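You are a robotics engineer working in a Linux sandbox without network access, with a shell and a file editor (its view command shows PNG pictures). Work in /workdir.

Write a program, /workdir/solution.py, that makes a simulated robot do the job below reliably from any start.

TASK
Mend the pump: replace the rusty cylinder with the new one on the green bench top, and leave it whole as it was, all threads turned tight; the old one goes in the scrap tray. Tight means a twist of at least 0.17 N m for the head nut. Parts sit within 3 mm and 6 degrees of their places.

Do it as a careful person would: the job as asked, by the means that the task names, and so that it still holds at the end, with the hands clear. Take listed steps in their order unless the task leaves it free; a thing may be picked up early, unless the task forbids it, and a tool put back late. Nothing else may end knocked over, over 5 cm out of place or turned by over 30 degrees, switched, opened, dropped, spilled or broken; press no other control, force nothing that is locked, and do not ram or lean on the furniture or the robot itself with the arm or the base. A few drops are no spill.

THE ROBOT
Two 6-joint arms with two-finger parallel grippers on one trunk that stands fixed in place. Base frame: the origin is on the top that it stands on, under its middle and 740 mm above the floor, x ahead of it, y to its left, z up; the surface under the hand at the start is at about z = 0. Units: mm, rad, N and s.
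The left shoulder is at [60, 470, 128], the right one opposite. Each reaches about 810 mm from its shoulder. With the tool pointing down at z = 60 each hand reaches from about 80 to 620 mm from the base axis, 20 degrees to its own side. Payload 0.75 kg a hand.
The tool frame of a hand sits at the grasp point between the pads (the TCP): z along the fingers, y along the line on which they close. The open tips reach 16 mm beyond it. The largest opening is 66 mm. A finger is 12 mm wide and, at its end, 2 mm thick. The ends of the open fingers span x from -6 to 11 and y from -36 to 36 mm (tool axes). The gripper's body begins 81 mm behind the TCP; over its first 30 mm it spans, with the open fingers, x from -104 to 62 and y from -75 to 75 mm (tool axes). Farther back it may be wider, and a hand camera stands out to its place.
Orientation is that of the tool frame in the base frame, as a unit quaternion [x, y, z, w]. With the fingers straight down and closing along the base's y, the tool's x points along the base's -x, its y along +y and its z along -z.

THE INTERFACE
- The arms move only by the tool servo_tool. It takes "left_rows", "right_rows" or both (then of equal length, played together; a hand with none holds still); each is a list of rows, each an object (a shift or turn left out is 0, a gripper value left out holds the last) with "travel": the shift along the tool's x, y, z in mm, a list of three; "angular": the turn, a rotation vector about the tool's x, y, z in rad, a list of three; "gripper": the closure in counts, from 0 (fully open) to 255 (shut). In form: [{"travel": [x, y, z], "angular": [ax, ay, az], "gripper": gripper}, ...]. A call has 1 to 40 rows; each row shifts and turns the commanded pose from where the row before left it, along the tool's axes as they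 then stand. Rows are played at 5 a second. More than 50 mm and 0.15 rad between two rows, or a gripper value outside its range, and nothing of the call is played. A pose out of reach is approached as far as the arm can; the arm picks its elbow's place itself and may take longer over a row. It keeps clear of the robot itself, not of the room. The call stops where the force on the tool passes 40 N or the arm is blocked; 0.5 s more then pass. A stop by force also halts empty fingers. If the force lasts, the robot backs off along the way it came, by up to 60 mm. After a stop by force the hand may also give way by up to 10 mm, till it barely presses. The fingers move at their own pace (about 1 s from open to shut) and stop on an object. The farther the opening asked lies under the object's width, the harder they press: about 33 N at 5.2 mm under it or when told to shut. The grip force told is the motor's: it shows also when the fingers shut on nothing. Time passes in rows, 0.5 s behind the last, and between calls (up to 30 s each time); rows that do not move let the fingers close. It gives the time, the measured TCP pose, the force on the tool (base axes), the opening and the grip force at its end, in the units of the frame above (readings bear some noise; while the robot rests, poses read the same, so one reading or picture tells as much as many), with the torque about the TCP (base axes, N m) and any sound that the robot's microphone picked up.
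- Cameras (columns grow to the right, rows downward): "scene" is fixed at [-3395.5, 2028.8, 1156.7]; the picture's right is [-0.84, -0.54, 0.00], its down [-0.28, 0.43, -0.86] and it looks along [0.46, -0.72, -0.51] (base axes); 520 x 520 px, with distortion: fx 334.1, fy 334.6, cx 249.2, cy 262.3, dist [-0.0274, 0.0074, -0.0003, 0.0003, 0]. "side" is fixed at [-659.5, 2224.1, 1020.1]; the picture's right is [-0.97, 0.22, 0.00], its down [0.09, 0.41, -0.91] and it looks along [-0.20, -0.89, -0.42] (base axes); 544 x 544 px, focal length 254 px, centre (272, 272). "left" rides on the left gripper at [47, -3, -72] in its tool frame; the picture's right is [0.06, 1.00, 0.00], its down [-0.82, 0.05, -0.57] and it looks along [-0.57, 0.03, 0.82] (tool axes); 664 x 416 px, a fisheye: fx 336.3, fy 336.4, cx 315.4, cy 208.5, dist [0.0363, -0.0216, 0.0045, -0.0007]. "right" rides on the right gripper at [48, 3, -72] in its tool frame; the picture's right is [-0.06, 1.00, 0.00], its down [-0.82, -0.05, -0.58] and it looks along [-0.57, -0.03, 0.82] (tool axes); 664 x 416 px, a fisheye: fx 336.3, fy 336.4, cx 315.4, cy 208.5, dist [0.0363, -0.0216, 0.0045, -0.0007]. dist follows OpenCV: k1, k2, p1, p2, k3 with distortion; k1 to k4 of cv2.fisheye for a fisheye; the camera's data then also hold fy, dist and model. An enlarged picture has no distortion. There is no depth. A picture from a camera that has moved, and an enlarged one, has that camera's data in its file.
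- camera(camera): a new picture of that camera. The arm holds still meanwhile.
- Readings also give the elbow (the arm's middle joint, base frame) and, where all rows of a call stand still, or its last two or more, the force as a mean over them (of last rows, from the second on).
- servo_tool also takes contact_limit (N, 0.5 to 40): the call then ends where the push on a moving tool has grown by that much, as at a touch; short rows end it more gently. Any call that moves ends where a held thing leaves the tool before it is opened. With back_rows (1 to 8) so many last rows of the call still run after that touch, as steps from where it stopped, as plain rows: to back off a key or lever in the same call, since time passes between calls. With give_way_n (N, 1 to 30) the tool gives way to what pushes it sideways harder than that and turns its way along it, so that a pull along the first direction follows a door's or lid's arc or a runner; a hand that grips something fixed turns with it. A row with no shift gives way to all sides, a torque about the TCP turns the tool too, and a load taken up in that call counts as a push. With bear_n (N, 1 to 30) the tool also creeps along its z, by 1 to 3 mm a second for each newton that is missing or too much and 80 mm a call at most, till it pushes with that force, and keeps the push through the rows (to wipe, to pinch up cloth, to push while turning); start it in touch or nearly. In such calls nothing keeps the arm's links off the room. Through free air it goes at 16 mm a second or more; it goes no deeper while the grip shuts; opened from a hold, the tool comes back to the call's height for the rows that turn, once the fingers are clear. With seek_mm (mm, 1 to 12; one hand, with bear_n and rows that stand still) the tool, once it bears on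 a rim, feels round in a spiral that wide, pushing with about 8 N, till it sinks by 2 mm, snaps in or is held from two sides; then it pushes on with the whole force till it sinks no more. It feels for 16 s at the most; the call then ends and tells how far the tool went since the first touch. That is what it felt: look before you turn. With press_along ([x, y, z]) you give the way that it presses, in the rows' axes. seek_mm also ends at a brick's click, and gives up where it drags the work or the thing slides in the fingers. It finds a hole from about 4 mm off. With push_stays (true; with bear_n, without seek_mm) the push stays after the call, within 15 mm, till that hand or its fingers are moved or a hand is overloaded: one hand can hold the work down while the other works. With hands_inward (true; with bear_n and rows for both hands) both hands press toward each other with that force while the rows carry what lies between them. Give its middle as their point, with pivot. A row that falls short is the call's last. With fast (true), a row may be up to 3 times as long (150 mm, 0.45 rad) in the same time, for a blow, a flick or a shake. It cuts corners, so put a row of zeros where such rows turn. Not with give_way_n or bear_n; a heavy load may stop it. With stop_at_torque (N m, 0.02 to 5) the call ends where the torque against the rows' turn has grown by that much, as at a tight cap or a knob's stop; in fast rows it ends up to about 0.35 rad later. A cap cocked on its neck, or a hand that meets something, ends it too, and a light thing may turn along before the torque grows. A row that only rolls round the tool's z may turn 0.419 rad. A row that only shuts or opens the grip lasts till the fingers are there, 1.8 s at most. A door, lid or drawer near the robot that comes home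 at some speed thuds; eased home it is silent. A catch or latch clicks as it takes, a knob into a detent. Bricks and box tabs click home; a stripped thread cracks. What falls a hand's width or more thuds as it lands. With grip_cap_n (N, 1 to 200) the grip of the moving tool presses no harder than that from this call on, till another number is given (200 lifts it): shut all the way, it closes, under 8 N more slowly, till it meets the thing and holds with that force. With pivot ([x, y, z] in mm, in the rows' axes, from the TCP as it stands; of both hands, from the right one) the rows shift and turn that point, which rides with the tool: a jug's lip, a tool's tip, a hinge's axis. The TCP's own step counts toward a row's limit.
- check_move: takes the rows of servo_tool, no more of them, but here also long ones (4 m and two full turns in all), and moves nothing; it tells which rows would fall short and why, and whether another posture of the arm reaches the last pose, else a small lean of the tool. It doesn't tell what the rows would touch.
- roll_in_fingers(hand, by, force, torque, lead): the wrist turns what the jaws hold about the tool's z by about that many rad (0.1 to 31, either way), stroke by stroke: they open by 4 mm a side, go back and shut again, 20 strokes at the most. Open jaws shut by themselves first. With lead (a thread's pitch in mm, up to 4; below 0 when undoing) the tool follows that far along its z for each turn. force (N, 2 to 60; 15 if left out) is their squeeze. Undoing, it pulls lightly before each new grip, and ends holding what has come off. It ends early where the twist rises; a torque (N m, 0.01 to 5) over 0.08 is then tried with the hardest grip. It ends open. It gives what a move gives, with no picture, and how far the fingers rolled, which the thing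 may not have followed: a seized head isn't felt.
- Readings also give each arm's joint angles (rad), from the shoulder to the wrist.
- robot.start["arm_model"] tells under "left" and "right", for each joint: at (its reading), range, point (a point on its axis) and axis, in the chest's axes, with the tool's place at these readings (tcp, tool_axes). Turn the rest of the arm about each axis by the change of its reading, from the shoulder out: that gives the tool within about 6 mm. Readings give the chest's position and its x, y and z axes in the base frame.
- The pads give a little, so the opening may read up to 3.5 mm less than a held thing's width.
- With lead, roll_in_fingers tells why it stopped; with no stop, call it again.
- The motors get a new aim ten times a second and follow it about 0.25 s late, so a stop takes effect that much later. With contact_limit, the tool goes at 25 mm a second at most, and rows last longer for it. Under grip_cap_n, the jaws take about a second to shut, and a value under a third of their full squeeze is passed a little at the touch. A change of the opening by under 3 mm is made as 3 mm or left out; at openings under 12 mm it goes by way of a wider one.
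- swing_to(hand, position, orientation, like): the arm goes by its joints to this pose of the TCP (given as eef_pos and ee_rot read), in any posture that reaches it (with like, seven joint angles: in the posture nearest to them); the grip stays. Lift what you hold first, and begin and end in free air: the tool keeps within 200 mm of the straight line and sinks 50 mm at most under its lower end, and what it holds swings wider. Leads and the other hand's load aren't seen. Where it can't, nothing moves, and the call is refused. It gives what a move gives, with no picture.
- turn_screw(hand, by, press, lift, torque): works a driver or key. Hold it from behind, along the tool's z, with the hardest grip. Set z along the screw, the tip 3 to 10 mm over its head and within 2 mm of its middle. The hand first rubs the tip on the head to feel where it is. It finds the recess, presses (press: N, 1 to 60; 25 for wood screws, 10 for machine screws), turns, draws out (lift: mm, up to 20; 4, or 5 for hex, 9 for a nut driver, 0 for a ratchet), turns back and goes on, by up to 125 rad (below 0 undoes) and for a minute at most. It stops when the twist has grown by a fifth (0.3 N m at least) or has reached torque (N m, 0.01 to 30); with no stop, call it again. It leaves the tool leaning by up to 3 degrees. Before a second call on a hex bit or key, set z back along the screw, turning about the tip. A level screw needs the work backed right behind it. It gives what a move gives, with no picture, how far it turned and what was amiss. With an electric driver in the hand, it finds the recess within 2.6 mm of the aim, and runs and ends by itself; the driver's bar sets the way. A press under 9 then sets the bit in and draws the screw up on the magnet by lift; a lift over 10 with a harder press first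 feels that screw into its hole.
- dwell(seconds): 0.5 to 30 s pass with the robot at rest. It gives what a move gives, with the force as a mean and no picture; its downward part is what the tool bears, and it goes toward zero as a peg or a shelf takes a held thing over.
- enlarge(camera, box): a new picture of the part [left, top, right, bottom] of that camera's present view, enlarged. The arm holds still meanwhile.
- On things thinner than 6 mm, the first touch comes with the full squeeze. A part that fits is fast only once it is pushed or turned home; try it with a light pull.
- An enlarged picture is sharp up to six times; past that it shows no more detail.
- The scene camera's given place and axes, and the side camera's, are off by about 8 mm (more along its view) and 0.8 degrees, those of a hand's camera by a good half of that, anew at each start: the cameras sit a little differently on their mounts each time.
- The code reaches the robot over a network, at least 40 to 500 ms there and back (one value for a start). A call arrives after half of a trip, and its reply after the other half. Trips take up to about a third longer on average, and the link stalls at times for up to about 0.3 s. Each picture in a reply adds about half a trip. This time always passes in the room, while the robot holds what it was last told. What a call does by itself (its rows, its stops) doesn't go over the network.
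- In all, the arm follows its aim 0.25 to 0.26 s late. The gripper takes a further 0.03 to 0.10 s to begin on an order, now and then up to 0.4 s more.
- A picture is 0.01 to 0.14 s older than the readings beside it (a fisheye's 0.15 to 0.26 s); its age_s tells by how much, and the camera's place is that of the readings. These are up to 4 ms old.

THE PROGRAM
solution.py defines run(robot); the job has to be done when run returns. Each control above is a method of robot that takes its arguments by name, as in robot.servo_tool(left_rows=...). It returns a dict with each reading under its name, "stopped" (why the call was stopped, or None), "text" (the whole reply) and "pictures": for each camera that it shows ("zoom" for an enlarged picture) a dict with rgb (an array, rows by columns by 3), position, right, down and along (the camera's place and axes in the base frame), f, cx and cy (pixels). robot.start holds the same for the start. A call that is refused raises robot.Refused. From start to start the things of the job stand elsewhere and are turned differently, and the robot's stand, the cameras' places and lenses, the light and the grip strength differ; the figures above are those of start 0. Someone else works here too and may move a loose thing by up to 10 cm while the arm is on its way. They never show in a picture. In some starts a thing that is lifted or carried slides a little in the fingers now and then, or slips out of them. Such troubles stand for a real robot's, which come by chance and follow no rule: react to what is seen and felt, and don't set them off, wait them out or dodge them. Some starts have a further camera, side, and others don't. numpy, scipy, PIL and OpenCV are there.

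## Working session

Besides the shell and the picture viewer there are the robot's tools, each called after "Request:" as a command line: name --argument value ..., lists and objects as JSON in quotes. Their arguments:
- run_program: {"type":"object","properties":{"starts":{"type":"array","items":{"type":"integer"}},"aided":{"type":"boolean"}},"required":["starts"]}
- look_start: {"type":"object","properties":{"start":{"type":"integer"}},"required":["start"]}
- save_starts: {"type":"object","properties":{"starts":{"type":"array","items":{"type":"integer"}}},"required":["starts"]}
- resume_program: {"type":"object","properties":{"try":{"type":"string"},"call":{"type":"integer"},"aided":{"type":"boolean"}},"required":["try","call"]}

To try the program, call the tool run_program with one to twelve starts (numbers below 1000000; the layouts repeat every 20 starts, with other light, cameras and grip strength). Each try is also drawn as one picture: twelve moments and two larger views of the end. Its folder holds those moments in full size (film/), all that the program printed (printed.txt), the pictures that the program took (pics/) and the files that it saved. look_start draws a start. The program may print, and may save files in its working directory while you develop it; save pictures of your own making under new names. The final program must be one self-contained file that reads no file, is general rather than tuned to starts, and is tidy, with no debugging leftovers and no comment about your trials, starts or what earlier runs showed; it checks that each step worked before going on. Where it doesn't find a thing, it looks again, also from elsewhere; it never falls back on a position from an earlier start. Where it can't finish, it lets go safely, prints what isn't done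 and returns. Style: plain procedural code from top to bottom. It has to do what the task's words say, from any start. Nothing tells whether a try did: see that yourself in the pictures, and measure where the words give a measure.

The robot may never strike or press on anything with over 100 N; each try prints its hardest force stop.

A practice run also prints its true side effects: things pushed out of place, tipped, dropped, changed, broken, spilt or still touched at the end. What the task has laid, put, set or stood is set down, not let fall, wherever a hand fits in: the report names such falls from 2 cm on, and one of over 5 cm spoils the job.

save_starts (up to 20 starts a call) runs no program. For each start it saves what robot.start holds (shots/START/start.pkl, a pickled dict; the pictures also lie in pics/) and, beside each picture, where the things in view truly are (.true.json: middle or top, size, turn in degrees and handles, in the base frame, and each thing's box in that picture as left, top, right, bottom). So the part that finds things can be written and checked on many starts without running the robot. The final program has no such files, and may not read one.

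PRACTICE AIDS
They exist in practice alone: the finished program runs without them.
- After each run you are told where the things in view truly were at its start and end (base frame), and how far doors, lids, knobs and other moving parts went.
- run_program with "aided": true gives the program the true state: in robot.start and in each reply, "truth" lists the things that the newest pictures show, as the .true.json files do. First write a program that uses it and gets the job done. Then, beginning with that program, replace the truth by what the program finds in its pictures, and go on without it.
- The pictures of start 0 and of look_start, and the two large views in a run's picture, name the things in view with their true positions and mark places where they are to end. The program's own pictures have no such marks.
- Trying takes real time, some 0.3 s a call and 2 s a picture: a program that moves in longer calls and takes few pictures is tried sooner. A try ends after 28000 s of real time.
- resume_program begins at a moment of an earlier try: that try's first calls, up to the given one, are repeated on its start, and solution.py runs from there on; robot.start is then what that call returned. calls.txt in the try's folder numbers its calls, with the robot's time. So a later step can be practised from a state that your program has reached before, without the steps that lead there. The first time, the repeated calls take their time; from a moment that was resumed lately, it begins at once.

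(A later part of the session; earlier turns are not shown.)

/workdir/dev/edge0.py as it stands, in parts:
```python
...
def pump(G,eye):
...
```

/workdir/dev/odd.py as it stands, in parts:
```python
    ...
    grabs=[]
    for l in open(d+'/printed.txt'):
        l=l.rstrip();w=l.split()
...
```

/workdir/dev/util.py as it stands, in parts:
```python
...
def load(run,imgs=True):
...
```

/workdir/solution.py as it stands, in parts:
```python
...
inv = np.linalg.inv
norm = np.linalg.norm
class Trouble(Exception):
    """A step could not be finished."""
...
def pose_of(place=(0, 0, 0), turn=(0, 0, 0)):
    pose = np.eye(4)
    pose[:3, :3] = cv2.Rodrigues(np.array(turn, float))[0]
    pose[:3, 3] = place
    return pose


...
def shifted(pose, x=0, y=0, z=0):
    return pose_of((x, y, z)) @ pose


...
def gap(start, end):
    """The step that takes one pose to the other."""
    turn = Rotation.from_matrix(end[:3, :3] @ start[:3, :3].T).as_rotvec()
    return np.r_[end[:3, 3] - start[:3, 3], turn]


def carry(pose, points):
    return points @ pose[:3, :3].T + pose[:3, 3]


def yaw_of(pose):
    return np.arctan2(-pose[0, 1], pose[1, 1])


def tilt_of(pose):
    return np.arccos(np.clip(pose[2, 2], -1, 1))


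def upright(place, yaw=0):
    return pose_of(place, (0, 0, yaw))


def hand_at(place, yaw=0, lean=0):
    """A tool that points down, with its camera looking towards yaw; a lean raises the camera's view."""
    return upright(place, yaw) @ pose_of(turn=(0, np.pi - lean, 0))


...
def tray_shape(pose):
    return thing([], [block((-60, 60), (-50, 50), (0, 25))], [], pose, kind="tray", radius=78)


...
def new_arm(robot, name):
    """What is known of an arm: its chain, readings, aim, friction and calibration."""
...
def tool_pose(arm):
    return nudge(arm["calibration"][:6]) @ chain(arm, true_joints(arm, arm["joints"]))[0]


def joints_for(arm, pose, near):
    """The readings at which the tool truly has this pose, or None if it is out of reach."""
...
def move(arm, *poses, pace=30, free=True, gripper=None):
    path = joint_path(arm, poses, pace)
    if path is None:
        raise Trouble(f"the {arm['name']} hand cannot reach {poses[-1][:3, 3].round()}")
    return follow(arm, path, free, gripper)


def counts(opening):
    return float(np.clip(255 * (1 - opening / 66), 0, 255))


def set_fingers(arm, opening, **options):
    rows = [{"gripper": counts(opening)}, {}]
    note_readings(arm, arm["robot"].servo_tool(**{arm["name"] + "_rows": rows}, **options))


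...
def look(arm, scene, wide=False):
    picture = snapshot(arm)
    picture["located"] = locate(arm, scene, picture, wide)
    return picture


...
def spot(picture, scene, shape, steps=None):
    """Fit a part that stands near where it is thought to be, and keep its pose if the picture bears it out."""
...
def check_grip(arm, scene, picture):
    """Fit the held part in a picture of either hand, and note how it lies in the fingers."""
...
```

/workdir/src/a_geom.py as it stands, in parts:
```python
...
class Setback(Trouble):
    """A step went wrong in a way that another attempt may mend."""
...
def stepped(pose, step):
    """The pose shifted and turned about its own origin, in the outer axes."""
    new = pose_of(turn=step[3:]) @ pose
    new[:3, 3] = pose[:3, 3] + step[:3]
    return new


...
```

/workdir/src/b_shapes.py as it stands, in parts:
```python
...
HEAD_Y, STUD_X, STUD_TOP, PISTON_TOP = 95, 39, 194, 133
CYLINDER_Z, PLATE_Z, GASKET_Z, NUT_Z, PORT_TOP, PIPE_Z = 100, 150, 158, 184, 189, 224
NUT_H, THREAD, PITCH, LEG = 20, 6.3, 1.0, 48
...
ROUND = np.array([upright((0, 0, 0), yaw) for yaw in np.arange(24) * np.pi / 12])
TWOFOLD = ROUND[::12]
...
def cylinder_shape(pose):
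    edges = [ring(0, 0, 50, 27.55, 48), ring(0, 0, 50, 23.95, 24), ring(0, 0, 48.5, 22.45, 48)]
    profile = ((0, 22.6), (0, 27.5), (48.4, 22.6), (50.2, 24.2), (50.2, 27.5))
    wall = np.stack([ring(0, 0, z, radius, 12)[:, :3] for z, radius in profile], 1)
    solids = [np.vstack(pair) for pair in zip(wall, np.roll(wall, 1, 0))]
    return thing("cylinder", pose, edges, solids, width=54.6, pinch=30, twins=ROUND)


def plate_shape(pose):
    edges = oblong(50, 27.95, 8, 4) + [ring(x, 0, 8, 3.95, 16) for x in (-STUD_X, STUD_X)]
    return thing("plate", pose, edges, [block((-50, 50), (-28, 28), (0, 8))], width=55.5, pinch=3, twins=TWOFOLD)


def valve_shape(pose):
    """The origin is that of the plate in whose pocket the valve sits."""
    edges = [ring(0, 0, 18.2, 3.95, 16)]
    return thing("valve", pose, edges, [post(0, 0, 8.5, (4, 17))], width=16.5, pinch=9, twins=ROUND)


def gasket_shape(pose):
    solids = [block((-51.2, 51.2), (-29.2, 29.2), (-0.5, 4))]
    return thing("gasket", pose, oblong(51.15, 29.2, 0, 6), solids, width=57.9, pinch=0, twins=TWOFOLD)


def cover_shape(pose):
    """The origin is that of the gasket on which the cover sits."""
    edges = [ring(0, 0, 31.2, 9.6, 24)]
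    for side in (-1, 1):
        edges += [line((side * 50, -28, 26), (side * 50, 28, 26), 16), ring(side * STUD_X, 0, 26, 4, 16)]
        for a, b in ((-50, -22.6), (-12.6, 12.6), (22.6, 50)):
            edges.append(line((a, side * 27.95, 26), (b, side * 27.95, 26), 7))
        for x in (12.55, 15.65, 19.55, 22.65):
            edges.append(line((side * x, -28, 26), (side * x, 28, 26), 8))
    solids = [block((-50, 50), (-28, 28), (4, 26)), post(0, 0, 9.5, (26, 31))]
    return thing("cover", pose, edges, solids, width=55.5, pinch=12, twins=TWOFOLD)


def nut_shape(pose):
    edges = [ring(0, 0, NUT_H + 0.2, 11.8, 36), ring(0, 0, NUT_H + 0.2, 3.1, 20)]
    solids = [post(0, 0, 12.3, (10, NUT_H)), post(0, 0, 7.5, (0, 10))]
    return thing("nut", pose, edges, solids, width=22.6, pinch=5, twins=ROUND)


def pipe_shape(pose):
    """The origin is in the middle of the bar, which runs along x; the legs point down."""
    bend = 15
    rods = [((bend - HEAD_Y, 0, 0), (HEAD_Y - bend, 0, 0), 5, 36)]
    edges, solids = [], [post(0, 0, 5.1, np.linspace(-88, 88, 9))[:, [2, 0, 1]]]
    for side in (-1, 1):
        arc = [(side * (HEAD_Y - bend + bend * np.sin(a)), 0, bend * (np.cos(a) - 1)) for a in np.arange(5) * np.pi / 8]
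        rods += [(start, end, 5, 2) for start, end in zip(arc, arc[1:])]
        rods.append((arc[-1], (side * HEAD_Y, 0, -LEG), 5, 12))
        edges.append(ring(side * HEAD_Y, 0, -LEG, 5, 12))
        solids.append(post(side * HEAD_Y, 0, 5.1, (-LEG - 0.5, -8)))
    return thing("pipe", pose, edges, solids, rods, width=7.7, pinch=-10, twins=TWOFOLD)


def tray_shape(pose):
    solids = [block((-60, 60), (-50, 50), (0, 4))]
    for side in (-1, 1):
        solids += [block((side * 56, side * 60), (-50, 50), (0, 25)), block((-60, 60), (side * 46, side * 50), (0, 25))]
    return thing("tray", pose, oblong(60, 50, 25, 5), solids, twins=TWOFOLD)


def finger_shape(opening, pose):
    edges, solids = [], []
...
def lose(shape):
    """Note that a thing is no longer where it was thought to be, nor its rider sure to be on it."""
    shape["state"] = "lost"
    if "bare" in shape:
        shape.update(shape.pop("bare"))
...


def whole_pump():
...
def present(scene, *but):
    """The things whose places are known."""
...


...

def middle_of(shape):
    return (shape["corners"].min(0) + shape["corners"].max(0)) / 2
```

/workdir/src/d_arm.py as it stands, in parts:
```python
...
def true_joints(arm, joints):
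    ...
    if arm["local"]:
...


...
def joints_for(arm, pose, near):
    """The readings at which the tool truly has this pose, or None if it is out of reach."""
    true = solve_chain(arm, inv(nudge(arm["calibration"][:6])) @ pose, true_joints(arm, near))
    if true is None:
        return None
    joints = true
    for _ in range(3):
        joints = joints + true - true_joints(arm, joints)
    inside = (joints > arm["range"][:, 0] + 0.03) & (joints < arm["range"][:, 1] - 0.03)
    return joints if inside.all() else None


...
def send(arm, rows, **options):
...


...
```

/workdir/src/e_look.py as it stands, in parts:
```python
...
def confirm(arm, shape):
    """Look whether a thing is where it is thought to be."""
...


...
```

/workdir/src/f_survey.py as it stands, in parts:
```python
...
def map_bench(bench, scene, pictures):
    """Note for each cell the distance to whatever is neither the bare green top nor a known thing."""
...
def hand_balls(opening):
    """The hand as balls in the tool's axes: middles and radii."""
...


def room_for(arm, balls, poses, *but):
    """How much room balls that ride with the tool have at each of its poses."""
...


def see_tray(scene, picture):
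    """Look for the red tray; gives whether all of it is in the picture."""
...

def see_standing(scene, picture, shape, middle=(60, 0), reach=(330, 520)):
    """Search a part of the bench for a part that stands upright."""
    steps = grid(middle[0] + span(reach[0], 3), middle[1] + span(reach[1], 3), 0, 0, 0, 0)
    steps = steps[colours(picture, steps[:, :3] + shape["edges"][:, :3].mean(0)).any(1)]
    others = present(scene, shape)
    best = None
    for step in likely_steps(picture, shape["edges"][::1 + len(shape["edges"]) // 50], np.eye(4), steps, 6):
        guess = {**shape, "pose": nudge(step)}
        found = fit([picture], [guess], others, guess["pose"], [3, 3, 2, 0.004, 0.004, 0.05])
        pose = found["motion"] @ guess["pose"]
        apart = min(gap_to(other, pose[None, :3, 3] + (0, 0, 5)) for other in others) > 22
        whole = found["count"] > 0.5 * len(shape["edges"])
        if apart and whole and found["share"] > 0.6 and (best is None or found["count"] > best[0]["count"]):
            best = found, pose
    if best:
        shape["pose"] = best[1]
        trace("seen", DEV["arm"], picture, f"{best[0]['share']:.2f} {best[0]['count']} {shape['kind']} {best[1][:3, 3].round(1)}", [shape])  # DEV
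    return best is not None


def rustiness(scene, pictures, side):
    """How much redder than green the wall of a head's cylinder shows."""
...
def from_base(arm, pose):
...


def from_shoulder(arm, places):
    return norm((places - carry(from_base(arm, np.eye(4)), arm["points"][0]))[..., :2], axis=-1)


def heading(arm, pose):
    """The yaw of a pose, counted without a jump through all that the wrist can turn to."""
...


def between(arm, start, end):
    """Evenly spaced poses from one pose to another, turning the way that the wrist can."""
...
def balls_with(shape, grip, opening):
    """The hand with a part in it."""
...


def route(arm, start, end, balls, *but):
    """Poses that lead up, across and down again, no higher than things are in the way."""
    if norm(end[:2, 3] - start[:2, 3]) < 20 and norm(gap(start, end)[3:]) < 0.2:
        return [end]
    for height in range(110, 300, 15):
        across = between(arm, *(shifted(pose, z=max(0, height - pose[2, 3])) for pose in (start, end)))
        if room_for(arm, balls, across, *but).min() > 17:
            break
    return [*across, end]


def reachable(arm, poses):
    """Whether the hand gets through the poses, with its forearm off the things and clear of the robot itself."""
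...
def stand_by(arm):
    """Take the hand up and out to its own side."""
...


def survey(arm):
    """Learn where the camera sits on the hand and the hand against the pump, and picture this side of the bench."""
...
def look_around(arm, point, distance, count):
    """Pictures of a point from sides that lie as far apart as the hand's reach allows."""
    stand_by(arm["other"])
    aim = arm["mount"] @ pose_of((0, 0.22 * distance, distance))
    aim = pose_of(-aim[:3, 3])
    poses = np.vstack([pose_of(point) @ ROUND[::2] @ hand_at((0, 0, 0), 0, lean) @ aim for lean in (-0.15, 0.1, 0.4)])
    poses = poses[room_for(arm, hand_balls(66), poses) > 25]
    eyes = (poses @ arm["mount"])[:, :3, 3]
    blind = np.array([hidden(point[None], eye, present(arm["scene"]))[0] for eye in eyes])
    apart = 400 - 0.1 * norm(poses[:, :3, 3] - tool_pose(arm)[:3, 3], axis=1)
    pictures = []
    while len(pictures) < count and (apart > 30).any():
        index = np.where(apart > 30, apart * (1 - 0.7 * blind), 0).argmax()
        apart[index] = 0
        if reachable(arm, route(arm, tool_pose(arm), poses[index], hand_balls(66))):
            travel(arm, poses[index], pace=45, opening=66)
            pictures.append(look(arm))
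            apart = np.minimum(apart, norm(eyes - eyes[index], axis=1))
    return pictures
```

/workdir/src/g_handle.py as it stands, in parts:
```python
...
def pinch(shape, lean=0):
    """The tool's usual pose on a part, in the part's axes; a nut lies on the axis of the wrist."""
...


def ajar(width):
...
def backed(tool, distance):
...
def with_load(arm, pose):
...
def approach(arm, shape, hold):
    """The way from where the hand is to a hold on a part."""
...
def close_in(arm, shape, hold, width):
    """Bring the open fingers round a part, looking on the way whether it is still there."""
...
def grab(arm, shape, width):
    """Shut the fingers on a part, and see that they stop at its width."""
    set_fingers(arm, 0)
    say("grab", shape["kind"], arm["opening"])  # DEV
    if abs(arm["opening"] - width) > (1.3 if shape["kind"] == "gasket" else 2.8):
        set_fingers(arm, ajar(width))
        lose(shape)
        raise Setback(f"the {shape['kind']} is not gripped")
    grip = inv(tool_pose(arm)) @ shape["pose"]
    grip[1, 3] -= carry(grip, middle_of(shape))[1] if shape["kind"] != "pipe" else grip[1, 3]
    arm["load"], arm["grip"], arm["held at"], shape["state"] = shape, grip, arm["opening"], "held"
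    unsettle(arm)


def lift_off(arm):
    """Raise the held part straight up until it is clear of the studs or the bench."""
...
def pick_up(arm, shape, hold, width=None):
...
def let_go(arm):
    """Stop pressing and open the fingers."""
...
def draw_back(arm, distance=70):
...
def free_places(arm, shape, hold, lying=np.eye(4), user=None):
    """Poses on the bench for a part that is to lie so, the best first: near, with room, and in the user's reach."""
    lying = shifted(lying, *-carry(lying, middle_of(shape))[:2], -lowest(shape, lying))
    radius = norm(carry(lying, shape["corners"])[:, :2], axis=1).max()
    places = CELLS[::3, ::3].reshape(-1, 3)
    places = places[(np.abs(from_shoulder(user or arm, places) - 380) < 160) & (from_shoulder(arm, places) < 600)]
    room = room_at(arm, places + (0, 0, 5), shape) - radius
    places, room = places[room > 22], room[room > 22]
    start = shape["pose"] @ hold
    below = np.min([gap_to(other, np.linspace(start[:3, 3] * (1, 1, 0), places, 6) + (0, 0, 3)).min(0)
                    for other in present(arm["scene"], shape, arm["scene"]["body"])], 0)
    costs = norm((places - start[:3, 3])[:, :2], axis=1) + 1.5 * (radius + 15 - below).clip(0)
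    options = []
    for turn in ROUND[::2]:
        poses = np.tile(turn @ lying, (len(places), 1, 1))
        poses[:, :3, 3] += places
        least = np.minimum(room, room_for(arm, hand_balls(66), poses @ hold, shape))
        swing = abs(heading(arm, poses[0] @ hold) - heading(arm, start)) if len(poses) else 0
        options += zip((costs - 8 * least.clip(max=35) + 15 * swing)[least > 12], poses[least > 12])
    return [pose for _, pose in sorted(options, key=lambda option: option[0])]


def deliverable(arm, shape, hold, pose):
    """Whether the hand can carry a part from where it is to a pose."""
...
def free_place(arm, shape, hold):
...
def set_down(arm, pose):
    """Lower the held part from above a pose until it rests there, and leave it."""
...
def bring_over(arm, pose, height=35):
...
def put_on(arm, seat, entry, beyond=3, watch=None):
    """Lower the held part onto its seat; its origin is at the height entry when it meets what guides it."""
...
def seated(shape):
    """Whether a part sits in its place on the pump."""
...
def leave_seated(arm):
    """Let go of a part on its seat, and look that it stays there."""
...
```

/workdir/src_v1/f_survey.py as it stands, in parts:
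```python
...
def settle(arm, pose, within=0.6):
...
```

```bash
cd /workdir && python3 - <<'E'
b=open('src/b_shapes.py').read()
b=b[:b.index('def middle_of')]
for k,m in (('width=54.6, pinch=30','25'),('width=55.5, pinch=3','4'),('width=16.5, pinch=9','10'),('width=57.9, pinch=0','2'),('width=55.5, pinch=12','15'),('width=22.6, pinch=5','15'),('width=7.7, pinch=-10','0')):
    assert k in b
    b=b.replace(k,k+', middle='+m)
b=b.replace('solids, twins=TWOFOLD)\n\n\ndef finger','solids, middle=12, twins=TWOFOLD)\n\n\ndef finger')
b+='''def middle_of(shape, pose=None):
    return carry(shape["pose"] if pose is None else pose, np.array([0, 0, shape["middle"]]))


'''
open('src/b_shapes.py','w').write(b)
f=open('src/f_survey.py').read()
f=f.replace('''    aim = arm["mount"] @ pose_of((0, 0.22 * distance, distance))
    aim = pose_of(-aim[:3, 3])
''','''    aim = pose_of(-carry(arm["mount"], np.array([0, -0.22, 1]) * distance))
''')
open('src/f_survey.py','w').write(f)
g=open('src/g_handle.py').read()
g=g.replace('''    grip[1, 3] -= carry(grip, middle_of(shape))[1] if shape["kind"] != "pipe" else grip[1, 3]
''','''    grip[1, 3] -= middle_of(shape, grip)[1]
''').replace('-carry(lying, middle_of(shape))[:2]','-middle_of(shape, lying)[:2]')
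g+='''def face(arm, shape, lean=0):
    """Of an upright part's like poses take one in which the hand gets at it; gives whether there is one."""
    poses, hold, balls = shape["pose"] @ shape["twins"], pinch(shape, lean), hand_balls(ajar(shape["width"]))
    rooms = np.min([room_for(arm, balls, backed(poses @ hold, distance), shape) for distance in (0, 25, 50)], 0)
    for index in np.argsort(-shape["twins"][:, 0, 0] - rooms.clip(max=12)):
        if tilt_of(poses[index]) < 0.12 and rooms[index] > 2:
            if reachable(arm, approach(arm, {**shape, "pose": poses[index]}, hold)):
                shape["pose"] = poses[index]
                return True
    return False


'''
open('src/g_handle.py','w').write(g)
E
cat > src/h_steps.py <<'E'
# ---------------------------------------------------------------- nuts

STROKE = 3.8


def rolls(angle):
    """Rows that turn the wrist alone, anticlockwise seen from above."""
    count = int(abs(angle) / 0.41) + 1
    return [{"angular": [0, 0, -angle / count]}] * count


def turn_wrist(arm, rows, **options):
    """Play rows that only roll and grip."""
    arm["aim"] = arm["aim"] - np.eye(6)[5] * sum(row["angular"][2] for row in rows if "angular" in row)
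    send(arm, rows, **options)


def rolls_to(arm, yaw):
    return rolls(yaw - heading(arm, tool_pose(arm)))


def first_yaw(arm):
    """Where an undoing stroke begins; the strokes keep the hand's bracket away from the trunk."""
    return -STROKE / 2 - 0.37 * arm["side"]


def on_stud(arm, nut, height):
    """A nut's pose so high over its seat, turned so that the camera sees the pump."""
    return upright(nut["seat"][:3, 3] + (0, 0, height), -arm["side"] * np.pi / 2)


def centre_on(arm, nut):
    """Set the open fingers round a nut on its stud."""
    target = nut["pose"] @ pinch(nut)
    turn_wrist(arm, rolls_to(arm, heading(arm, target)))
    move(arm, target, pace=5)
    truth(look(arm), nut)  # DEV look(arm)
    settle(arm, target)


def unscrew(arm, nut):
    """Turn a nut off its stud, and end holding it above."""
    nut["pose"], nut["state"], nut["tight"] = upright(nut["pose"][:3, 3], first_yaw(arm)), "fixed", False
    close_in(arm, nut, pinch(nut), nut["width"])
    nut["state"], loose = "loose", counts(nut["width"] + 10)
    for strokes in (11, 3, 3):
        for _ in range(strokes):
            turn_wrist(arm, [{"gripper": 255}, *rolls(STROKE), {}, {"gripper": loose}, *rolls(-STROKE)])
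        nut["pose"] = on_stud(arm, nut, THREAD)
        centre_on(arm, nut)
        grab(arm, nut, nut["width"])
        held = tool_pose(arm)
        move(arm, shifted(held, z=5), pace=2, free=False)
        say("  pull", mm(gap(held, tool_pose(arm))), slack(arm))  # DEV
        if tool_pose(arm)[2, 3] > held[2, 3] + 2.5:
            nut["screwed"] = False
            lift_off(arm)
            return
        let_go(arm)
        move(arm, on_stud(arm, nut, THREAD / 2) @ pinch(nut), pace=5)
        turn_wrist(arm, rolls_to(arm, first_yaw(arm)))
    raise Setback("a nut does not come off")


def start_nut(arm, nut):
    """Set the held nut on its stud and run it down to about a turn above its seat."""
    bring_over(arm, on_stud(arm, nut, STUD_TOP - NUT_Z), 20)
    put_on(arm, on_stud(arm, nut, THREAD), STUD_TOP, 1)
    let_go(arm)
    nut["screwed"], nut["twists"], loose = True, [], counts(nut["width"] + 10)
    for stroke in range(10):
        if stroke % 3 == 0:
            nut["pose"] = on_stud(arm, nut, THREAD - PITCH * (stroke + 0.5) * STROKE / (2 * np.pi))
            centre_on(arm, nut)
        if stroke < 9:
            turn_wrist(arm, [*rolls_to(arm, first_yaw(arm) + STROKE), {"gripper": 255}])
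            turn_wrist(arm, [*rolls(-STROKE), {}, {"gripper": loose}], stop_at_torque=0.2)


def twist(arm):
    """The torque with which the work resists a clockwise turn of the wrist."""
    name, reply = arm["name"], arm["reply"]
    return -Rotation.from_quat(reply[name + "_ee_rot"]).as_matrix()[:, 2] @ reply[name + "_ft_torque"]


def tighten(arm, nut, goal):
    """Turn a nut on in small steps until the twist is so much over that of free running, and look that it is down."""
    twists, rise, snug = nut["twists"], 0, bool(nut["twists"])
    for _ in range(5):
        turn_wrist(arm, rolls_to(arm, first_yaw(arm) + STROKE))
        set_fingers(arm, 0)
        while rise < goal and heading(arm, tool_pose(arm)) > first_yaw(arm):
            turn_wrist(arm, rolls(-0.1 if snug or rise > 0.07 else -0.3))
            twists.append(twist(arm))
            rise = np.mean(twists[-2:]) - min(np.median(twists[:9]), 0.1)
        say("tighten", np.round(twists, 2), arm["opening"])  # DEV
        set_fingers(arm, nut["width"] + 16)
        if rise >= goal:
            draw_back(arm, 45)
            nut["pose"] = on_stud(arm, nut, 0)
            if spot([look(arm)], arm["scene"], nut) and seated(nut):
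                return
            break
    nut["pose"] = on_stud(arm, nut, 0)
    raise Setback("a nut does not draw down")


# ---------------------------------------------------------------- the steps

PIPE_LEAN = 0.25


def fetch(arm, shape):
    """Pick a part up by its usual hold."""
    if shape.get("screwed"):
        return unscrew(arm, shape)
    if shape["state"] != "fixed" and not face(arm, shape):
        raise Trouble("cannot face")
    pick_up(arm, shape, pinch(shape))


def on_pump(shape):
    return shape["state"] != "riding" and carry(shape["pose"], shape["corners"])[:, 2].max() > CYLINDER_Z


def put_aside(arm, shape):
    place = free_place(arm, shape, pinch(shape))
    fetch(arm, shape)
    bring_over(arm, place)
    set_down(arm, place)


def park_pipe(near, far):
    """Pull the pipe out of both ports and hang it across the nuts of the good head."""
    pipe, side = far["scene"]["pipe"], far["side"]
    pipe["pose"] = upright((0, 0, PIPE_Z), -side * np.pi / 2)
    pick_up(far, pipe, pinch(pipe, PIPE_LEAN))
    move(far, shifted(tool_pose(far), y=side * 50, z=10))
    rest = upright((0, side * HEAD_Y, NUT_Z + NUT_H + 5))
    bring_over(far, rest, 12)
    set_down(far, rest)


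def strip_head(near, far):
    """Put the parts above the rusty cylinder on the bench."""
    scene, side = near["scene"], near["side"]
    for name in (("nut", side, -1), ("nut", side, 1), *((kind, side) for kind in ("cover", "gasket", "valve", "plate"))):
        if on_pump(scene[name]):
            put_aside(near, scene[name])


def scrap_cylinder(near, far):
    """Take the rusty cylinder off its piston and stand it in the tray."""
    old, tray = near["scene"]["cylinder", near["side"]], near["scene"]["tray"]
    poses = upright(tray["pose"][:3, 3] + (0, 0, 4)) @ ROUND
    rooms = room_for(near, hand_balls(66), poses @ pinch(old), old)
    order = np.argsort([abs(heading(near, pose)) - room for pose, room in zip(poses, rooms.clip(max=20))])
    place = next((pose for pose in poses[order] if deliverable(near, old, pinch(old), pose)), None)
    if place is None:
        raise Trouble("the tray is out of reach")
    fetch(near, old)
    bring_over(near, place, 50)
    confirm(near, tray)
    set_down(near, upright(tray["pose"][:3, 3] + (0, 0, 4), yaw_of(place)))


def cylinder_way(arm, seat):
    """A cylinder comes down beside the studs and passes between them, with the fingers above their tops."""
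    beside = shifted(seat, y=arm["side"] * 75)
    return [shifted(beside, z=STUD_TOP + 20 - CYLINDER_Z), shifted(beside, z=68), shifted(seat, z=68)]


def plan_cylinder(arms, new):
    """Choose the hand, its lean and its yaws with which the new cylinder gets from the bench onto the piston."""
    options = []
    for arm in arms:
        for lean in (0, 0.2, 0.35, 0.5, 0.6):
            hold = pinch(new, lean)
            seat = upright(new["seat"][:3, 3], -arm["side"] * 0.6 * (lean > 0))
            way = [pose @ hold for pose in (*cylinder_way(arm, seat), seat)]
            if any(joints_for(arm, pose, arm["joints"]) is None for pose in way):
                continue
            poses = upright(new["pose"][:3, 3]) @ ROUND
            rooms = room_for(arm, hand_balls(66), poses @ hold, new)
            for index in np.argsort([5 * abs(heading(arm, pose) + arm["side"]) for pose in poses] - rooms.clip(max=35)):
                start = shifted(poses[index] @ hold, z=30)
                if rooms[index] > 0 and joints_for(arm, start, arm["joints"]) is not None and reachable(arm, [
                        *approach(arm, {**new, "pose": poses[index]}, hold),
                        *route(arm, start, way[0], balls_with(new, inv(hold), 66), new), *way[1:]]):
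                    options.append((min(rooms[index], 20) - 30 * lean + 5 * (arm is arms[0]), arm, hold, poses[index], seat))
                    say("  option", arm["name"], lean, round(rooms[index]), round(np.degrees(yaw_of(poses[index]))))  # DEV
                    break
    return max(options, key=lambda option: option[0])[1:] if options else None


def fit_cylinder(near, far):
    new = near["scene"]["new"]
    arm, hold, new["pose"], seat = plan_cylinder((near, far), new)
    pick_up(arm, new, hold)
    first, *way = cylinder_way(arm, seat)
    bring_over(arm, first, 0)
    for pose in way:
        check_grip(arm)
        move(arm, with_load(arm, pose), pace=12)
    put_on(arm, seat, PISTON_TOP - 1)
    leave_seated(arm)
    move(arm, shifted(tool_pose(arm), y=arm["side"] * 50, z=60))


def build_head(near, far):
    """Put the valve plate, the valve, the gasket and the cover back."""
    for kind, entry in (("plate", STUD_TOP - 1), ("valve", PLATE_Z + 4), ("gasket", STUD_TOP - 1), ("cover", STUD_TOP - 5)):
        shape = near["scene"][kind, near["side"]]
        if shape["state"] != "riding" and not seated(shape):
            fetch(near, shape)
            bring_over(near, upright((*shape["seat"][:2, 3], entry)), 20)
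            put_on(near, shape["seat"], entry)
            leave_seated(near)
        if kind in ("cover", "gasket") and shape["state"] == "loose":
            shape["state"] = "fixed"


def fit_nuts(near, far):
    """Bring both nuts down on the cover before either is made tight."""
    nuts = [near["scene"]["nut", near["side"], end] for end in (-1, 1)]
    for nut, goal in zip(nuts, (0.08, 0.24)):
        if nut.get("twist", 0) < goal:
            fetch(near, nut)
            start_nut(near, nut)
            tighten(near, nut, goal)
            nut["twist"] = goal
    close_in(near, nuts[0], pinch(nuts[0]), nuts[0]["width"])
    tighten(near, nuts[0], 0.24)


def watch_pipe(arm):
    """Two pictures of the ports from either side of the pump."""
    side, pictures = arm["side"], []
    views = [hand_at((-90, side * 200, 300), -side * 1.15, 0.55), hand_at((110, side * 200, 300), -side * 2.1, 0.5)]
    for view in sorted(views, key=lambda view: norm(gap(tool_pose(arm), view)[:3])):
        if norm(gap(tool_pose(arm), view)[:3]) > 20:
            move(arm, *between(arm, tool_pose(arm), view), pace=45)
        pictures.append(look(arm))
    return pictures


def fit_pipe(near, far):
    """One hand brings the pipe over the ports while the other watches its legs."""
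    scene, side = far["scene"], far["side"]
    pipe = scene["pipe"]
    ports = np.array([scene["gasket", end]["pose"][:2, 3] for end in (side, -side)])
    seat = upright((*ports.mean(0), PIPE_Z), np.arctan2(*(ports[1] - ports[0])[::-1]))
    face(far, pipe, PIPE_LEAN)
    pick_up(far, pipe, pinch(pipe, PIPE_LEAN))
    high = shifted(seat, z=STUD_TOP + 22 + LEG - PIPE_Z)
    bring_over(far, shifted(high, y=side * 50), 0)
    move(far, with_load(far, high))
    put_on(far, seat, PORT_TOP + LEG, 12, lambda: watch_pipe(near))
    let_go(far)
    draw_back(far)
    pipe["pose"] = seat
    if not (spot(watch_pipe(near), scene, pipe) and seated(pipe)):
        lose(pipe)
        raise Setback("the pipe does not sit right")


def start_job(robot):
    scene, bench = whole_pump(), {}
    arms = [new_arm(robot, name, scene, bench) for name in ("left", "right")]
    DEV["arms"] = arms  # DEV
    map_bench(bench, {}, [])
    for arm, other in zip(arms, arms[::-1]):
        arm["other"] = other
        stand_by(arm)
    pictures = [picture for arm in arms for picture in survey(arm)]
    set_origin(arms[0])  # DEV
    side = max((-1, 1), key=lambda side: rustiness(scene, pictures, side))
    new = cylinder_shape(scene["cylinder", side]["seat"])
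    if not any(see_tray(scene, picture) for picture in pictures):
        raise Trouble("the tray is not found")
    if not any(see_standing(scene, picture, new) for picture in pictures[::-1]):
        raise Trouble("the new cylinder is not found")
    scene["new"] = new
    map_bench(bench, scene, pictures)
    return arms[::side]


E
cat > src/y_dev.py <<'E'
# ---------------------------------------------------------------- dev harness
import pickle, time, copy, traceback
np.set_printoptions(suppress=True, precision=2, linewidth=200)
LOG = []
LAST = [None]
DEV = {"calls": 0, "pics": 0, "clock": 0, "fuse": None, "out": []}


def mm(step):
    return f"{np.round(step[:3], 1)} {np.degrees(step[3:]).round(1)}"


def say(*a):
    DEV["out"].append(f"[{DEV['calls']} p{DEV['pics']}] " + " ".join(str(x) for x in a))


def light(v):
    return {k: x for k, x in v.items() if k not in ("rider", "bare")}


def trace(kind, arm, picture, text, extra=()):
    if kind != "locate" or float(text.split()[0]) < 0.7 or DEV.get("loud"):
        say("  ", kind, arm["name"], text)
    LOG.append({"kind": kind, "hand": arm["name"], "pic": picture.get("id"), "call": DEV["calls"], "text": text,
                "eye": picture["eye"].copy(), "mount": arm["mount"], "opening": arm["opening"], "joints": arm["joints"],
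                "cam": {k: v for k, v in picture.items() if k in ("f", "fy", "cx", "cy", "dist", "model")},
                "scene": {k: light(v) for k, v in arm["scene"].items() if v["state"] in ("fixed", "loose")},
                "held": [light(v) for v in picture["hand"]],
                "extra": [light(v) for v in extra], "truth": picture.get("truth")})


class Spy:
    def __init__(self, robot):
        self.robot, self.start, self.Refused = robot, robot.start, robot.Refused

    def __getattr__(self, name):
        def call(**k):
            dropped = None
            for arm in DEV.get("arms", []):
                key = arm["name"] + "_rows"
                if name == "servo_tool" and key in k and arm["load"] and DEV["fuse"] is not None:
                    for i, row in enumerate(k[key]):
                        DEV["fuse"] -= norm(row.get("travel", [0, 0, 0]))
                        if DEV["fuse"] < 0:
                            k[key] = k[key][:i] + [{**row, "gripper": counts(arm["opening"] + 12)}] + k[key][i + 1:i + 3]
                            DEV["fuse"], dropped = None, key
                            break
            r = getattr(self.robot, name)(**k)
            DEV["calls"] += 1
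            if dropped:
                r["stopped"] = "DEV DROP: the held thing left the tool"
            for c in r["pictures"].values():
                DEV["pics"] += 1
                c["id"] = DEV["pics"]
                c["truth"] = r.get("truth")
                LAST[0] = c
            DEV["clock"] = r.get("clock", DEV["clock"])
            odd = [l for l in r["text"].split("\n") if not l.startswith(("clock", "left_", "right_", "chest", "stops so far", "left joints", "right joints", "truth", "every row"))]
            if name not in ("camera", "enlarge") and (odd or r["stopped"]):
                say("  !", name, r["stopped"] or "", [o for o in odd if o != r["stopped"]])
            LOG.append({"kind": "call", "name": name, "call": DEV["calls"], "args": k,
                        "reply": {a: b for a, b in r.items() if a not in ("pictures", "text", "truth")}})
            return r
        return call


def dump(path, state):
    with open(path, "wb") as f:
        p = pickle.Pickler(f)
        p.persistent_id = lambda o: "ROBOT" if isinstance(o, Spy) else None
        p.dump((state, DEV.get("origin")))


def checkpoint(name, state):
    dump(f"ck_{name}.pkl", state)
    say("CHECKPOINT", name)


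def restore(path, robot):
    with open(path, "rb") as f:
        p = pickle.Unpickler(f)
        p.persistent_load = lambda i: robot
        state, DEV["origin"] = p.load()
        return state


ALIAS = {"nut": ["head nut"], "gasket": ["head gasket", "head cover"], "cover": ["head cover"], "plate": ["valve plate", "outlet valve"],
         "valve": ["outlet valve"], "pipe": ["copper pipe"], "cylinder": ["cylinder", "rusty cylinder"], "tray": ["scrap tray"]}


def set_origin(arm):
    o = -arm["calibration"][:2]
    DEV["origin"] = np.array([round((o[0] - 25) / 50) * 50 + 25, round((o[1] - 30) / 50) * 50 + 30, 0])
    say("origin", DEV["origin"], o)


def true_things(picture, kind):
    t = picture.get("truth") or []
    if isinstance(t, dict):
        t = t.get("things", [])
    o = DEV.get("origin", np.zeros(3))
    t = [{**x, "centre": np.subtract(x["centre"], o)} for x in t if x["name"] in ALIAS[kind]]
    return [x for x in t if abs(x["centre"][1] + 95) > 2 or kind == "pipe" or x["centre"][2] < 120 or x["tilt"] > 3]


def truth(picture, shape):
    t = true_things(picture, shape["kind"])
    if t:
        say("   truth", "; ".join(f"{x['name']} {x['centre'].astype(int)} {x['yaw']:.0f}/{x['tilt']}" for x in t))


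def slack(arm):
    return f"F {arm['reply'][arm['name'] + '_ft_force']} slack {((arm['aim'] - arm['joints']) * 1000).round().astype(int)} open {arm['opening']}"


def run(robot):
    try:
        main(Spy(robot))
    except BaseException as e:
        say(traceback.format_exc())
        print("EXC", repr(e)[:100])
    LOG.append({"kind": "end", "pics": DEV["pics"]})
    pickle.dump(LOG, open("log.pkl", "wb"))
    open("dev.txt", "w").write("\n".join(DEV["out"]) + "\n")
E
cat > dev/drops.py <<'E'
def main(robot):
    arms = near, far = start_job(robot)
    checkpoint("survey", arms)
    scene, side = near["scene"], near["side"]
    rng = np.random.default_rng(int(abs(robot.start["left_eef_pos"][0]) * 10 + abs(robot.start["right_eef_pos"][1]) * 1000))
    old = scene["cylinder", side]
    jobs = [(scene["pipe"], lambda: park_pipe(near, far), 20, 170),
            (scene["nut", side, -1], lambda: put_aside(near, scene["nut", side, -1]), 20, 380),
            (scene["nut", side, 1], lambda: put_aside(near, scene["nut", side, 1]), 20, 380),
            (scene["gasket", side], lambda: put_aside(near, scene["gasket", side]), 40, 400),
            (scene["plate", side], lambda: put_aside(near, scene["plate", side]), 50, 400),
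            (old, lambda: scrap_cylinder(near, far), 80, 400),
            (scene["new"], lambda: fit_cylinder(near, far), 30, 550)]
    for n, (shape, job, a, b) in enumerate(jobs):
        DEV["fuse"] = rng.uniform(a, b)
        say("FUSE", shape["kind"], round(DEV["fuse"]))
        try:
            job()
            continue
        except Setback as s:
            say("SETBACK", s, shape["pose"][:3, 3].round())
        DEV["fuse"] = None
        if shape["state"] != "lost":
            return
        for arm in arms:
            if tool_pose(arm)[2, 3] < 270:
                move(arm, shifted(tool_pose(arm), z=min(60, 280 - tool_pose(arm)[2, 3])), opening=66)
            stand_by(arm)
        point = shape["pose"][:3, 3] * (1, 1, 0) + (0, 0, 30)
        arm = min(arms, key=lambda arm: from_shoulder(arm, point))
        pictures = look_around(arm, point, 400, 5)
        seen = {x["name"] + str(x["centre"][:2] // 8): x for p in pictures for x in true_things(p, shape["kind"])}
        say("FELL", "; ".join(f"{x['name']} {x['centre'].astype(int)} {x['yaw']:.0f}/{x['tilt']}" for x in seen.values()))
        known = [middle_of(s) for s in present(scene) if "middle" in s and s["kind"] in (shape["kind"],)]
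        new = [x for x in seen.values() if all(norm(x["centre"] - k) > 9 for k in known)]
        new = [x for x in new if not any(norm(x["centre"] - k) < 3 for k in DEV.setdefault("fallen", []))]
        groups = {"far": [p["id"] for p in pictures], "shape": light(shape), "truth": new, "call": DEV["calls"]}
        for k, x in enumerate(new):
            DEV["fallen"].append(x["centre"])
            if k and norm(x["centre"] - new[0]["centre"]) < 30:
                continue
            arm = min(arms, key=lambda arm: from_shoulder(arm, x["centre"]))
            groups[f"near{k}"] = [p["id"] for p in look_around(arm, x["centre"].astype(float), 230, 3)]
        LOG.append({"kind": "drop", **groups})
        say("GROUPS", {k: v for k, v in groups.items() if k.startswith(("far", "near"))})
        checkpoint(f"drop{n}", arms)
        if any(x["centre"][2] > 140 and x["centre"][1] > 30 for x in new) and n < 5:
            say("IN THE WAY")
            return
    for arm in arms:
        stand_by(arm)
E
sed -i 's/printed.txt/dev.txt/' dev/odd.py last.sh; ./build.sh dev/drops.py && python3 -m pyflakes solution.py 2>/dev/null | head
```

```text
(no output)
```

```bash
cd /workdir && cat > dev/dry.py <<'E'
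"""kinematic dry run with a fake robot"""
import sys,pickle,time; sys.path.insert(0,'/workdir')
import numpy as np
import solution as S
class Fake:
    def check_move(self,**k):
        assert len(list(k.values())[0])<=40
        return {"text":"every row is in reach"}
ROWS=[0]
def send(arm,rows,**o):
    ROWS[0]+=len(rows)
    arm['joints']=arm['aim'].copy()
    for r in rows:
        if 'gripper' in r: arm['opening']=66*(1-r['gripper']/255)
S.send=send
_grab=S.grab
def grab(arm,shape,width):
    sf=S.set_fingers; S.set_fingers=lambda a,o: a.__setitem__('opening',width)
    _grab(arm,shape,width); S.set_fingers=sf
S.grab=grab
S.look=lambda arm,wide=False:None
S.spot=lambda *a:True
def check_grip(arm,p=None): arm['load']['pose']=S.tool_pose(arm)@arm['grip']
S.check_grip=check_grip
S.truth=lambda *a:None
S.slack=lambda a:''
S.learn_friction=lambda *a:None
def press_to(arm,pose,beyond,pace=2.5):
    S.move(arm,S.with_load(arm,pose),pace=pace);return 0
S.press_to=press_to
def tighten(arm,nut,goal):
    S.draw_back(arm,45);nut['pose']=S.on_stud(arm,nut,0)
S.tighten=tighten
def load_old(run):
    scene0,known,arms,side=S.restore(f'/workdir/runs/{run}/ck_survey.pkl',Fake())
    scene=S.whole_pump();bench={'known':known}
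    scene['tray']=S.tray_shape(scene0['tray']['pose']);scene['new']=S.cylinder_shape(scene['cylinder',1]['seat']);scene['new']['pose']=scene0['new']['pose']
    S.map_bench(bench,scene,[])
    for a,o in zip(arms,arms[::-1]): a.update(scene=scene,bench=bench,other=o)
    return arms
if __name__=='__main__':
    for run in sys.argv[1:]:
        near,far=load_old(run);S.DEV['out'].clear();out=[]
        for step in (S.park_pipe,S.strip_head,S.scrap_cylinder,S.fit_cylinder,S.build_head,S.fit_nuts,S.fit_pipe):
            t=time.time();ROWS[0]=0
            try: step(near,far)
            except S.Trouble as e: out.append(f'{step.__name__} FAIL {e}');break
            out.append(f'{time.time()-t:.1f}s/{ROWS[0]}')
            if step is S.strip_head: out.append(str([near['scene'][k]['pose'][:2,3].round().astype(int).tolist() for k in (('nut',1,-1),('nut',1,1),('gasket',1),('plate',1))]))
        print(run,*out,[l[15:] for l in S.DEV['out'] if 'option' in l][:3])
E
python3 dev/dry.py $(ls runs | grep -E "^01[78]") 2>&1 | tail -20
```

```text
017_start22 0.2s/97 strip_head FAIL the left hand cannot reach [160. 100.  56.] []
017_start23 0.2s/97 2.9s/1006 [[145, 190], [190, 115], [70, 295], [220, 325]] 0.3s/130 0.9s/185 0.5s/283 0.7s/748 0.3s/197 [' right 0.35 8 -45', ' right 0.5 14 -15', ' right 0.6 12 -15']
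017_start24 0.2s/99 2.8s/1000 [[160, 100], [145, 205], [160, 310], [160, 460]] 0.3s/122 0.9s/169 0.5s/287 0.6s/721 0.4s/198 [' right 0.35 3 15', ' right 0.5 12 -45', ' right 0.6 10 -15']
017_start25 0.2s/101 2.7s/1015 [[160, 85], [220, 130], [160, 460], [115, 580]] 0.3s/131 1.3s/179 0.6s/316 0.6s/719 0.3s/199 [' right 0.5 35 -30', ' right 0.6 29 -15']
018_start26 0.2s/98 3.1s/1001 [[25, 265], [100, 250], [100, 355], [235, 295]] 0.3s/130 0.9s/183 0.5s/290 0.5s/719 0.3s/197 [' right 0.5 27 45', ' right 0.6 32 30']
018_start27 0.2s/97 2.9s/983 [[160, 100], [175, 40], [-125, 280], [205, 235]] 0.3s/121 1.1s/175 0.4s/273 fit_nuts FAIL cannot face [' right 0.5 10 -60', ' right 0.6 4 -45']
018_start28 0.2s/98 2.7s/981 [[-140, 190], [160, 70], [115, 400], [235, 280]] 0.3s/130 1.2s/183 0.5s/293 0.5s/698 0.3s/197 [' right 0.5 32 60', ' right 0.6 34 75']
018_start29 0.2s/100 2.8s/993 [[175, 100], [130, 85], [115, 445], [235, 310]] 0.4s/132 1.2s/190 0.5s/299 0.5s/712 0.4s/198 [' right 0.5 32 150', ' right 0.6 32 165']
018_start30 0.2s/97 3.0s/997 [[160, 100], [145, 205], [145, 310], [145, 430]] 0.3s/123 1.5s/168 0.5s/289 0.6s/721 0.3s/198 [' right 0.2 16 -45', ' right 0.35 9 -15', ' right 0.5 8 -30']
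018_start31 0.2s/95 3.1s/995 [[25, 280], [160, 100], [160, 235], [130, 400]] 0.3s/122 0.8s/190 0.5s/277 fit_nuts FAIL cannot face [' right 0.5 4 -75', ' right 0.6 3 -75']
018_start32 0.2s/100 3.1s/1030 [[-140, 190], [205, 115], [115, 400], [85, 535]] 0.3s/127 1.2s/187 0.5s/300 0.8s/750 0.4s/198 [' right 0.5 31 -60', ' right 0.6 34 -45']
018_start33 0.2s/95 strip_head FAIL the left hand cannot reach [175. 100.  56.] []
```

```bash
cd /workdir && python3 - <<'E'
d=open('src/d_arm.py').read()
d=d.replace('''    joints = true
    for _ in range(3):
        joints = joints + true - true_joints(arm, joints)
''','''    joints = true = (true + np.pi) % (2 * np.pi) - np.pi
    for _ in range(3):
        joints = joints + true - true_joints(arm, joints)
''')
open('src/d_arm.py','w').write(d)
f=open('src/f_survey.py').read()
f=f.replace('''def from_shoulder(arm, places):
    return norm((places - carry(from_base(arm, np.eye(4)), arm["points"][0]))[..., :2], axis=-1)
''','''def outwards(arm, places):
    """The level way from the shoulder to places."""
    return (places - carry(from_base(arm, np.eye(4)), arm["points"][0])) * (1, 1, 0)


def from_shoulder(arm, places):
    return norm(outwards(arm, places), axis=-1)
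''')
f=f.replace('''def route(arm, start, end, balls, *but):''','''def raised(arm, pose, height):
    """A pose lifted to a height; far out the tool gets so high only if it leans."""
    if height <= pose[2, 3]:
        return pose
    pose = shifted(pose, z=height - pose[2, 3])
    axis = np.cross(outwards(arm, pose[:3, 3]), (0, 0, 1))
    for lean in (0, 0.15, 0.3, 0.45):
        leaned = stepped(pose, np.r_[0, 0, 0, lean * axis / norm(axis)])
        if joints_for(arm, shifted(leaned, z=15), arm["zero"]) is not None:
            return leaned
    return pose


def route(arm, start, end, balls, *but):''')
f=f.replace('''        across = between(arm, *(shifted(pose, z=max(0, height - pose[2, 3])) for pose in (start, end)))
''','''        across = between(arm, raised(arm, start, height), raised(arm, end, height))
''')
open('src/f_survey.py','w').write(f)
g=open('src/g_handle.py').read()
g=g.replace("np.abs(from_shoulder(user or arm, places) - 380) < 160","np.abs(from_shoulder(user or arm, places) - 380) < 160")
g=g.replace("1.5 * (radius + 15 - below)","0.7 * (radius + 15 - below)")
open('src/g_handle.py','w').write(g)
h=open('src/h_steps.py').read()
h=h.replace('''def put_aside(arm, shape):
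''','''def put_aside(arm, shape):
    if shape.get("screwed"):
        shape["pose"] = on_stud(arm, shape, 0)
''')
open('src/h_steps.py','w').write(h)
E
./build.sh dev/drops.py; python3 dev/dry.py $(ls runs | grep -E "^01[78]") 2>&1 | tail -20
```

```text
017_start22 0.2s/97 3.4s/985 [[160, 100], [175, 160], [115, 295], [85, 415]] 0.4s/120 1.6s/169 0.6s/282 0.8s/704 0.4s/198 [' right 0 5 45', ' right 0.35 5 -165', ' right 0.5 13 -135']
017_start23 0.2s/97 3.2s/986 [[160, 130], [175, 190], [70, 295], [220, 295]] 0.5s/130 1.3s/185 0.5s/283 0.7s/703 0.4s/197 [' right 0.35 8 -45', ' right 0.5 14 -15', ' right 0.6 12 -15']
017_start24 0.2s/99 3.4s/979 [[160, 100], [175, 160], [160, 295], [145, -5]] 0.4s/124 1.1s/169 0.6s/285 0.7s/704 0.4s/198 [' right 0.35 3 15', ' right 0.5 12 -45', ' right 0.6 10 -15']
017_start25 0.2s/101 3.2s/1011 [[160, 85], [220, 100], [160, 460], [235, 355]] 0.5s/134 1.6s/179 0.6s/302 0.6s/703 0.3s/199 [' right 0.5 35 -30', ' right 0.6 29 -15']
018_start26 0.2s/98 3.0s/988 [[40, 280], [145, 250], [130, 355], [100, 490]] 0.3s/119 1.1s/183 0.5s/294 0.5s/697 0.3s/197 [' right 0.5 27 45', ' right 0.6 32 30']
018_start27 0.2s/97 3.0s/957 [[160, 100], [175, 40], [-125, 280], [190, 205]] 0.4s/121 1.0s/178 0.5s/266 0.7s/702 0.3s/199 [' right 0.5 10 -60', ' right 0.6 20 -60']
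018_start28 0.2s/98 3.1s/998 [[190, 100], [175, 40], [115, 385], [235, 310]] 0.5s/135 1.4s/183 0.6s/303 0.7s/731 0.3s/197 [' right 0.5 32 60', ' right 0.6 34 75']
018_start29 0.2s/100 3.1s/991 [[175, 130], [145, 85], [115, 415], [235, 295]] 0.5s/132 1.4s/190 0.5s/296 0.7s/730 0.4s/198 [' right 0.5 32 150', ' right 0.6 32 165']
018_start30 0.2s/97 3.3s/990 [[160, 100], [175, 160], [160, 295], [145, 430]] 0.4s/121 1.9s/168 0.6s/283 0.7s/704 0.3s/198 [' right 0.2 16 -45', ' right 0.35 9 -15', ' right 0.5 8 -30']
018_start31 0.2s/95 3.1s/957 [[25, 280], [160, 100], [160, 235], [115, 355]] 0.4s/118 1.2s/190 0.5s/271 0.8s/718 0.3s/198 [' right 0.5 4 -75', ' right 0.6 3 -75']
018_start32 0.3s/100 3.7s/1030 [[-140, 190], [205, 130], [115, 400], [85, 535]] 0.5s/127 1.4s/187 0.6s/300 0.6s/715 0.4s/198 [' right 0.5 31 -60', ' right 0.6 34 -45']
018_start33 0.2s/95 3.6s/977 [[160, 100], [175, 160], [115, 265], [70, 415]] 0.3s/116 1.9s/169 0.5s/267 0.8s/704 0.3s/197 [' right 0 11 15', ' right 0.2 10 60', ' right 0.35 9 45']
```

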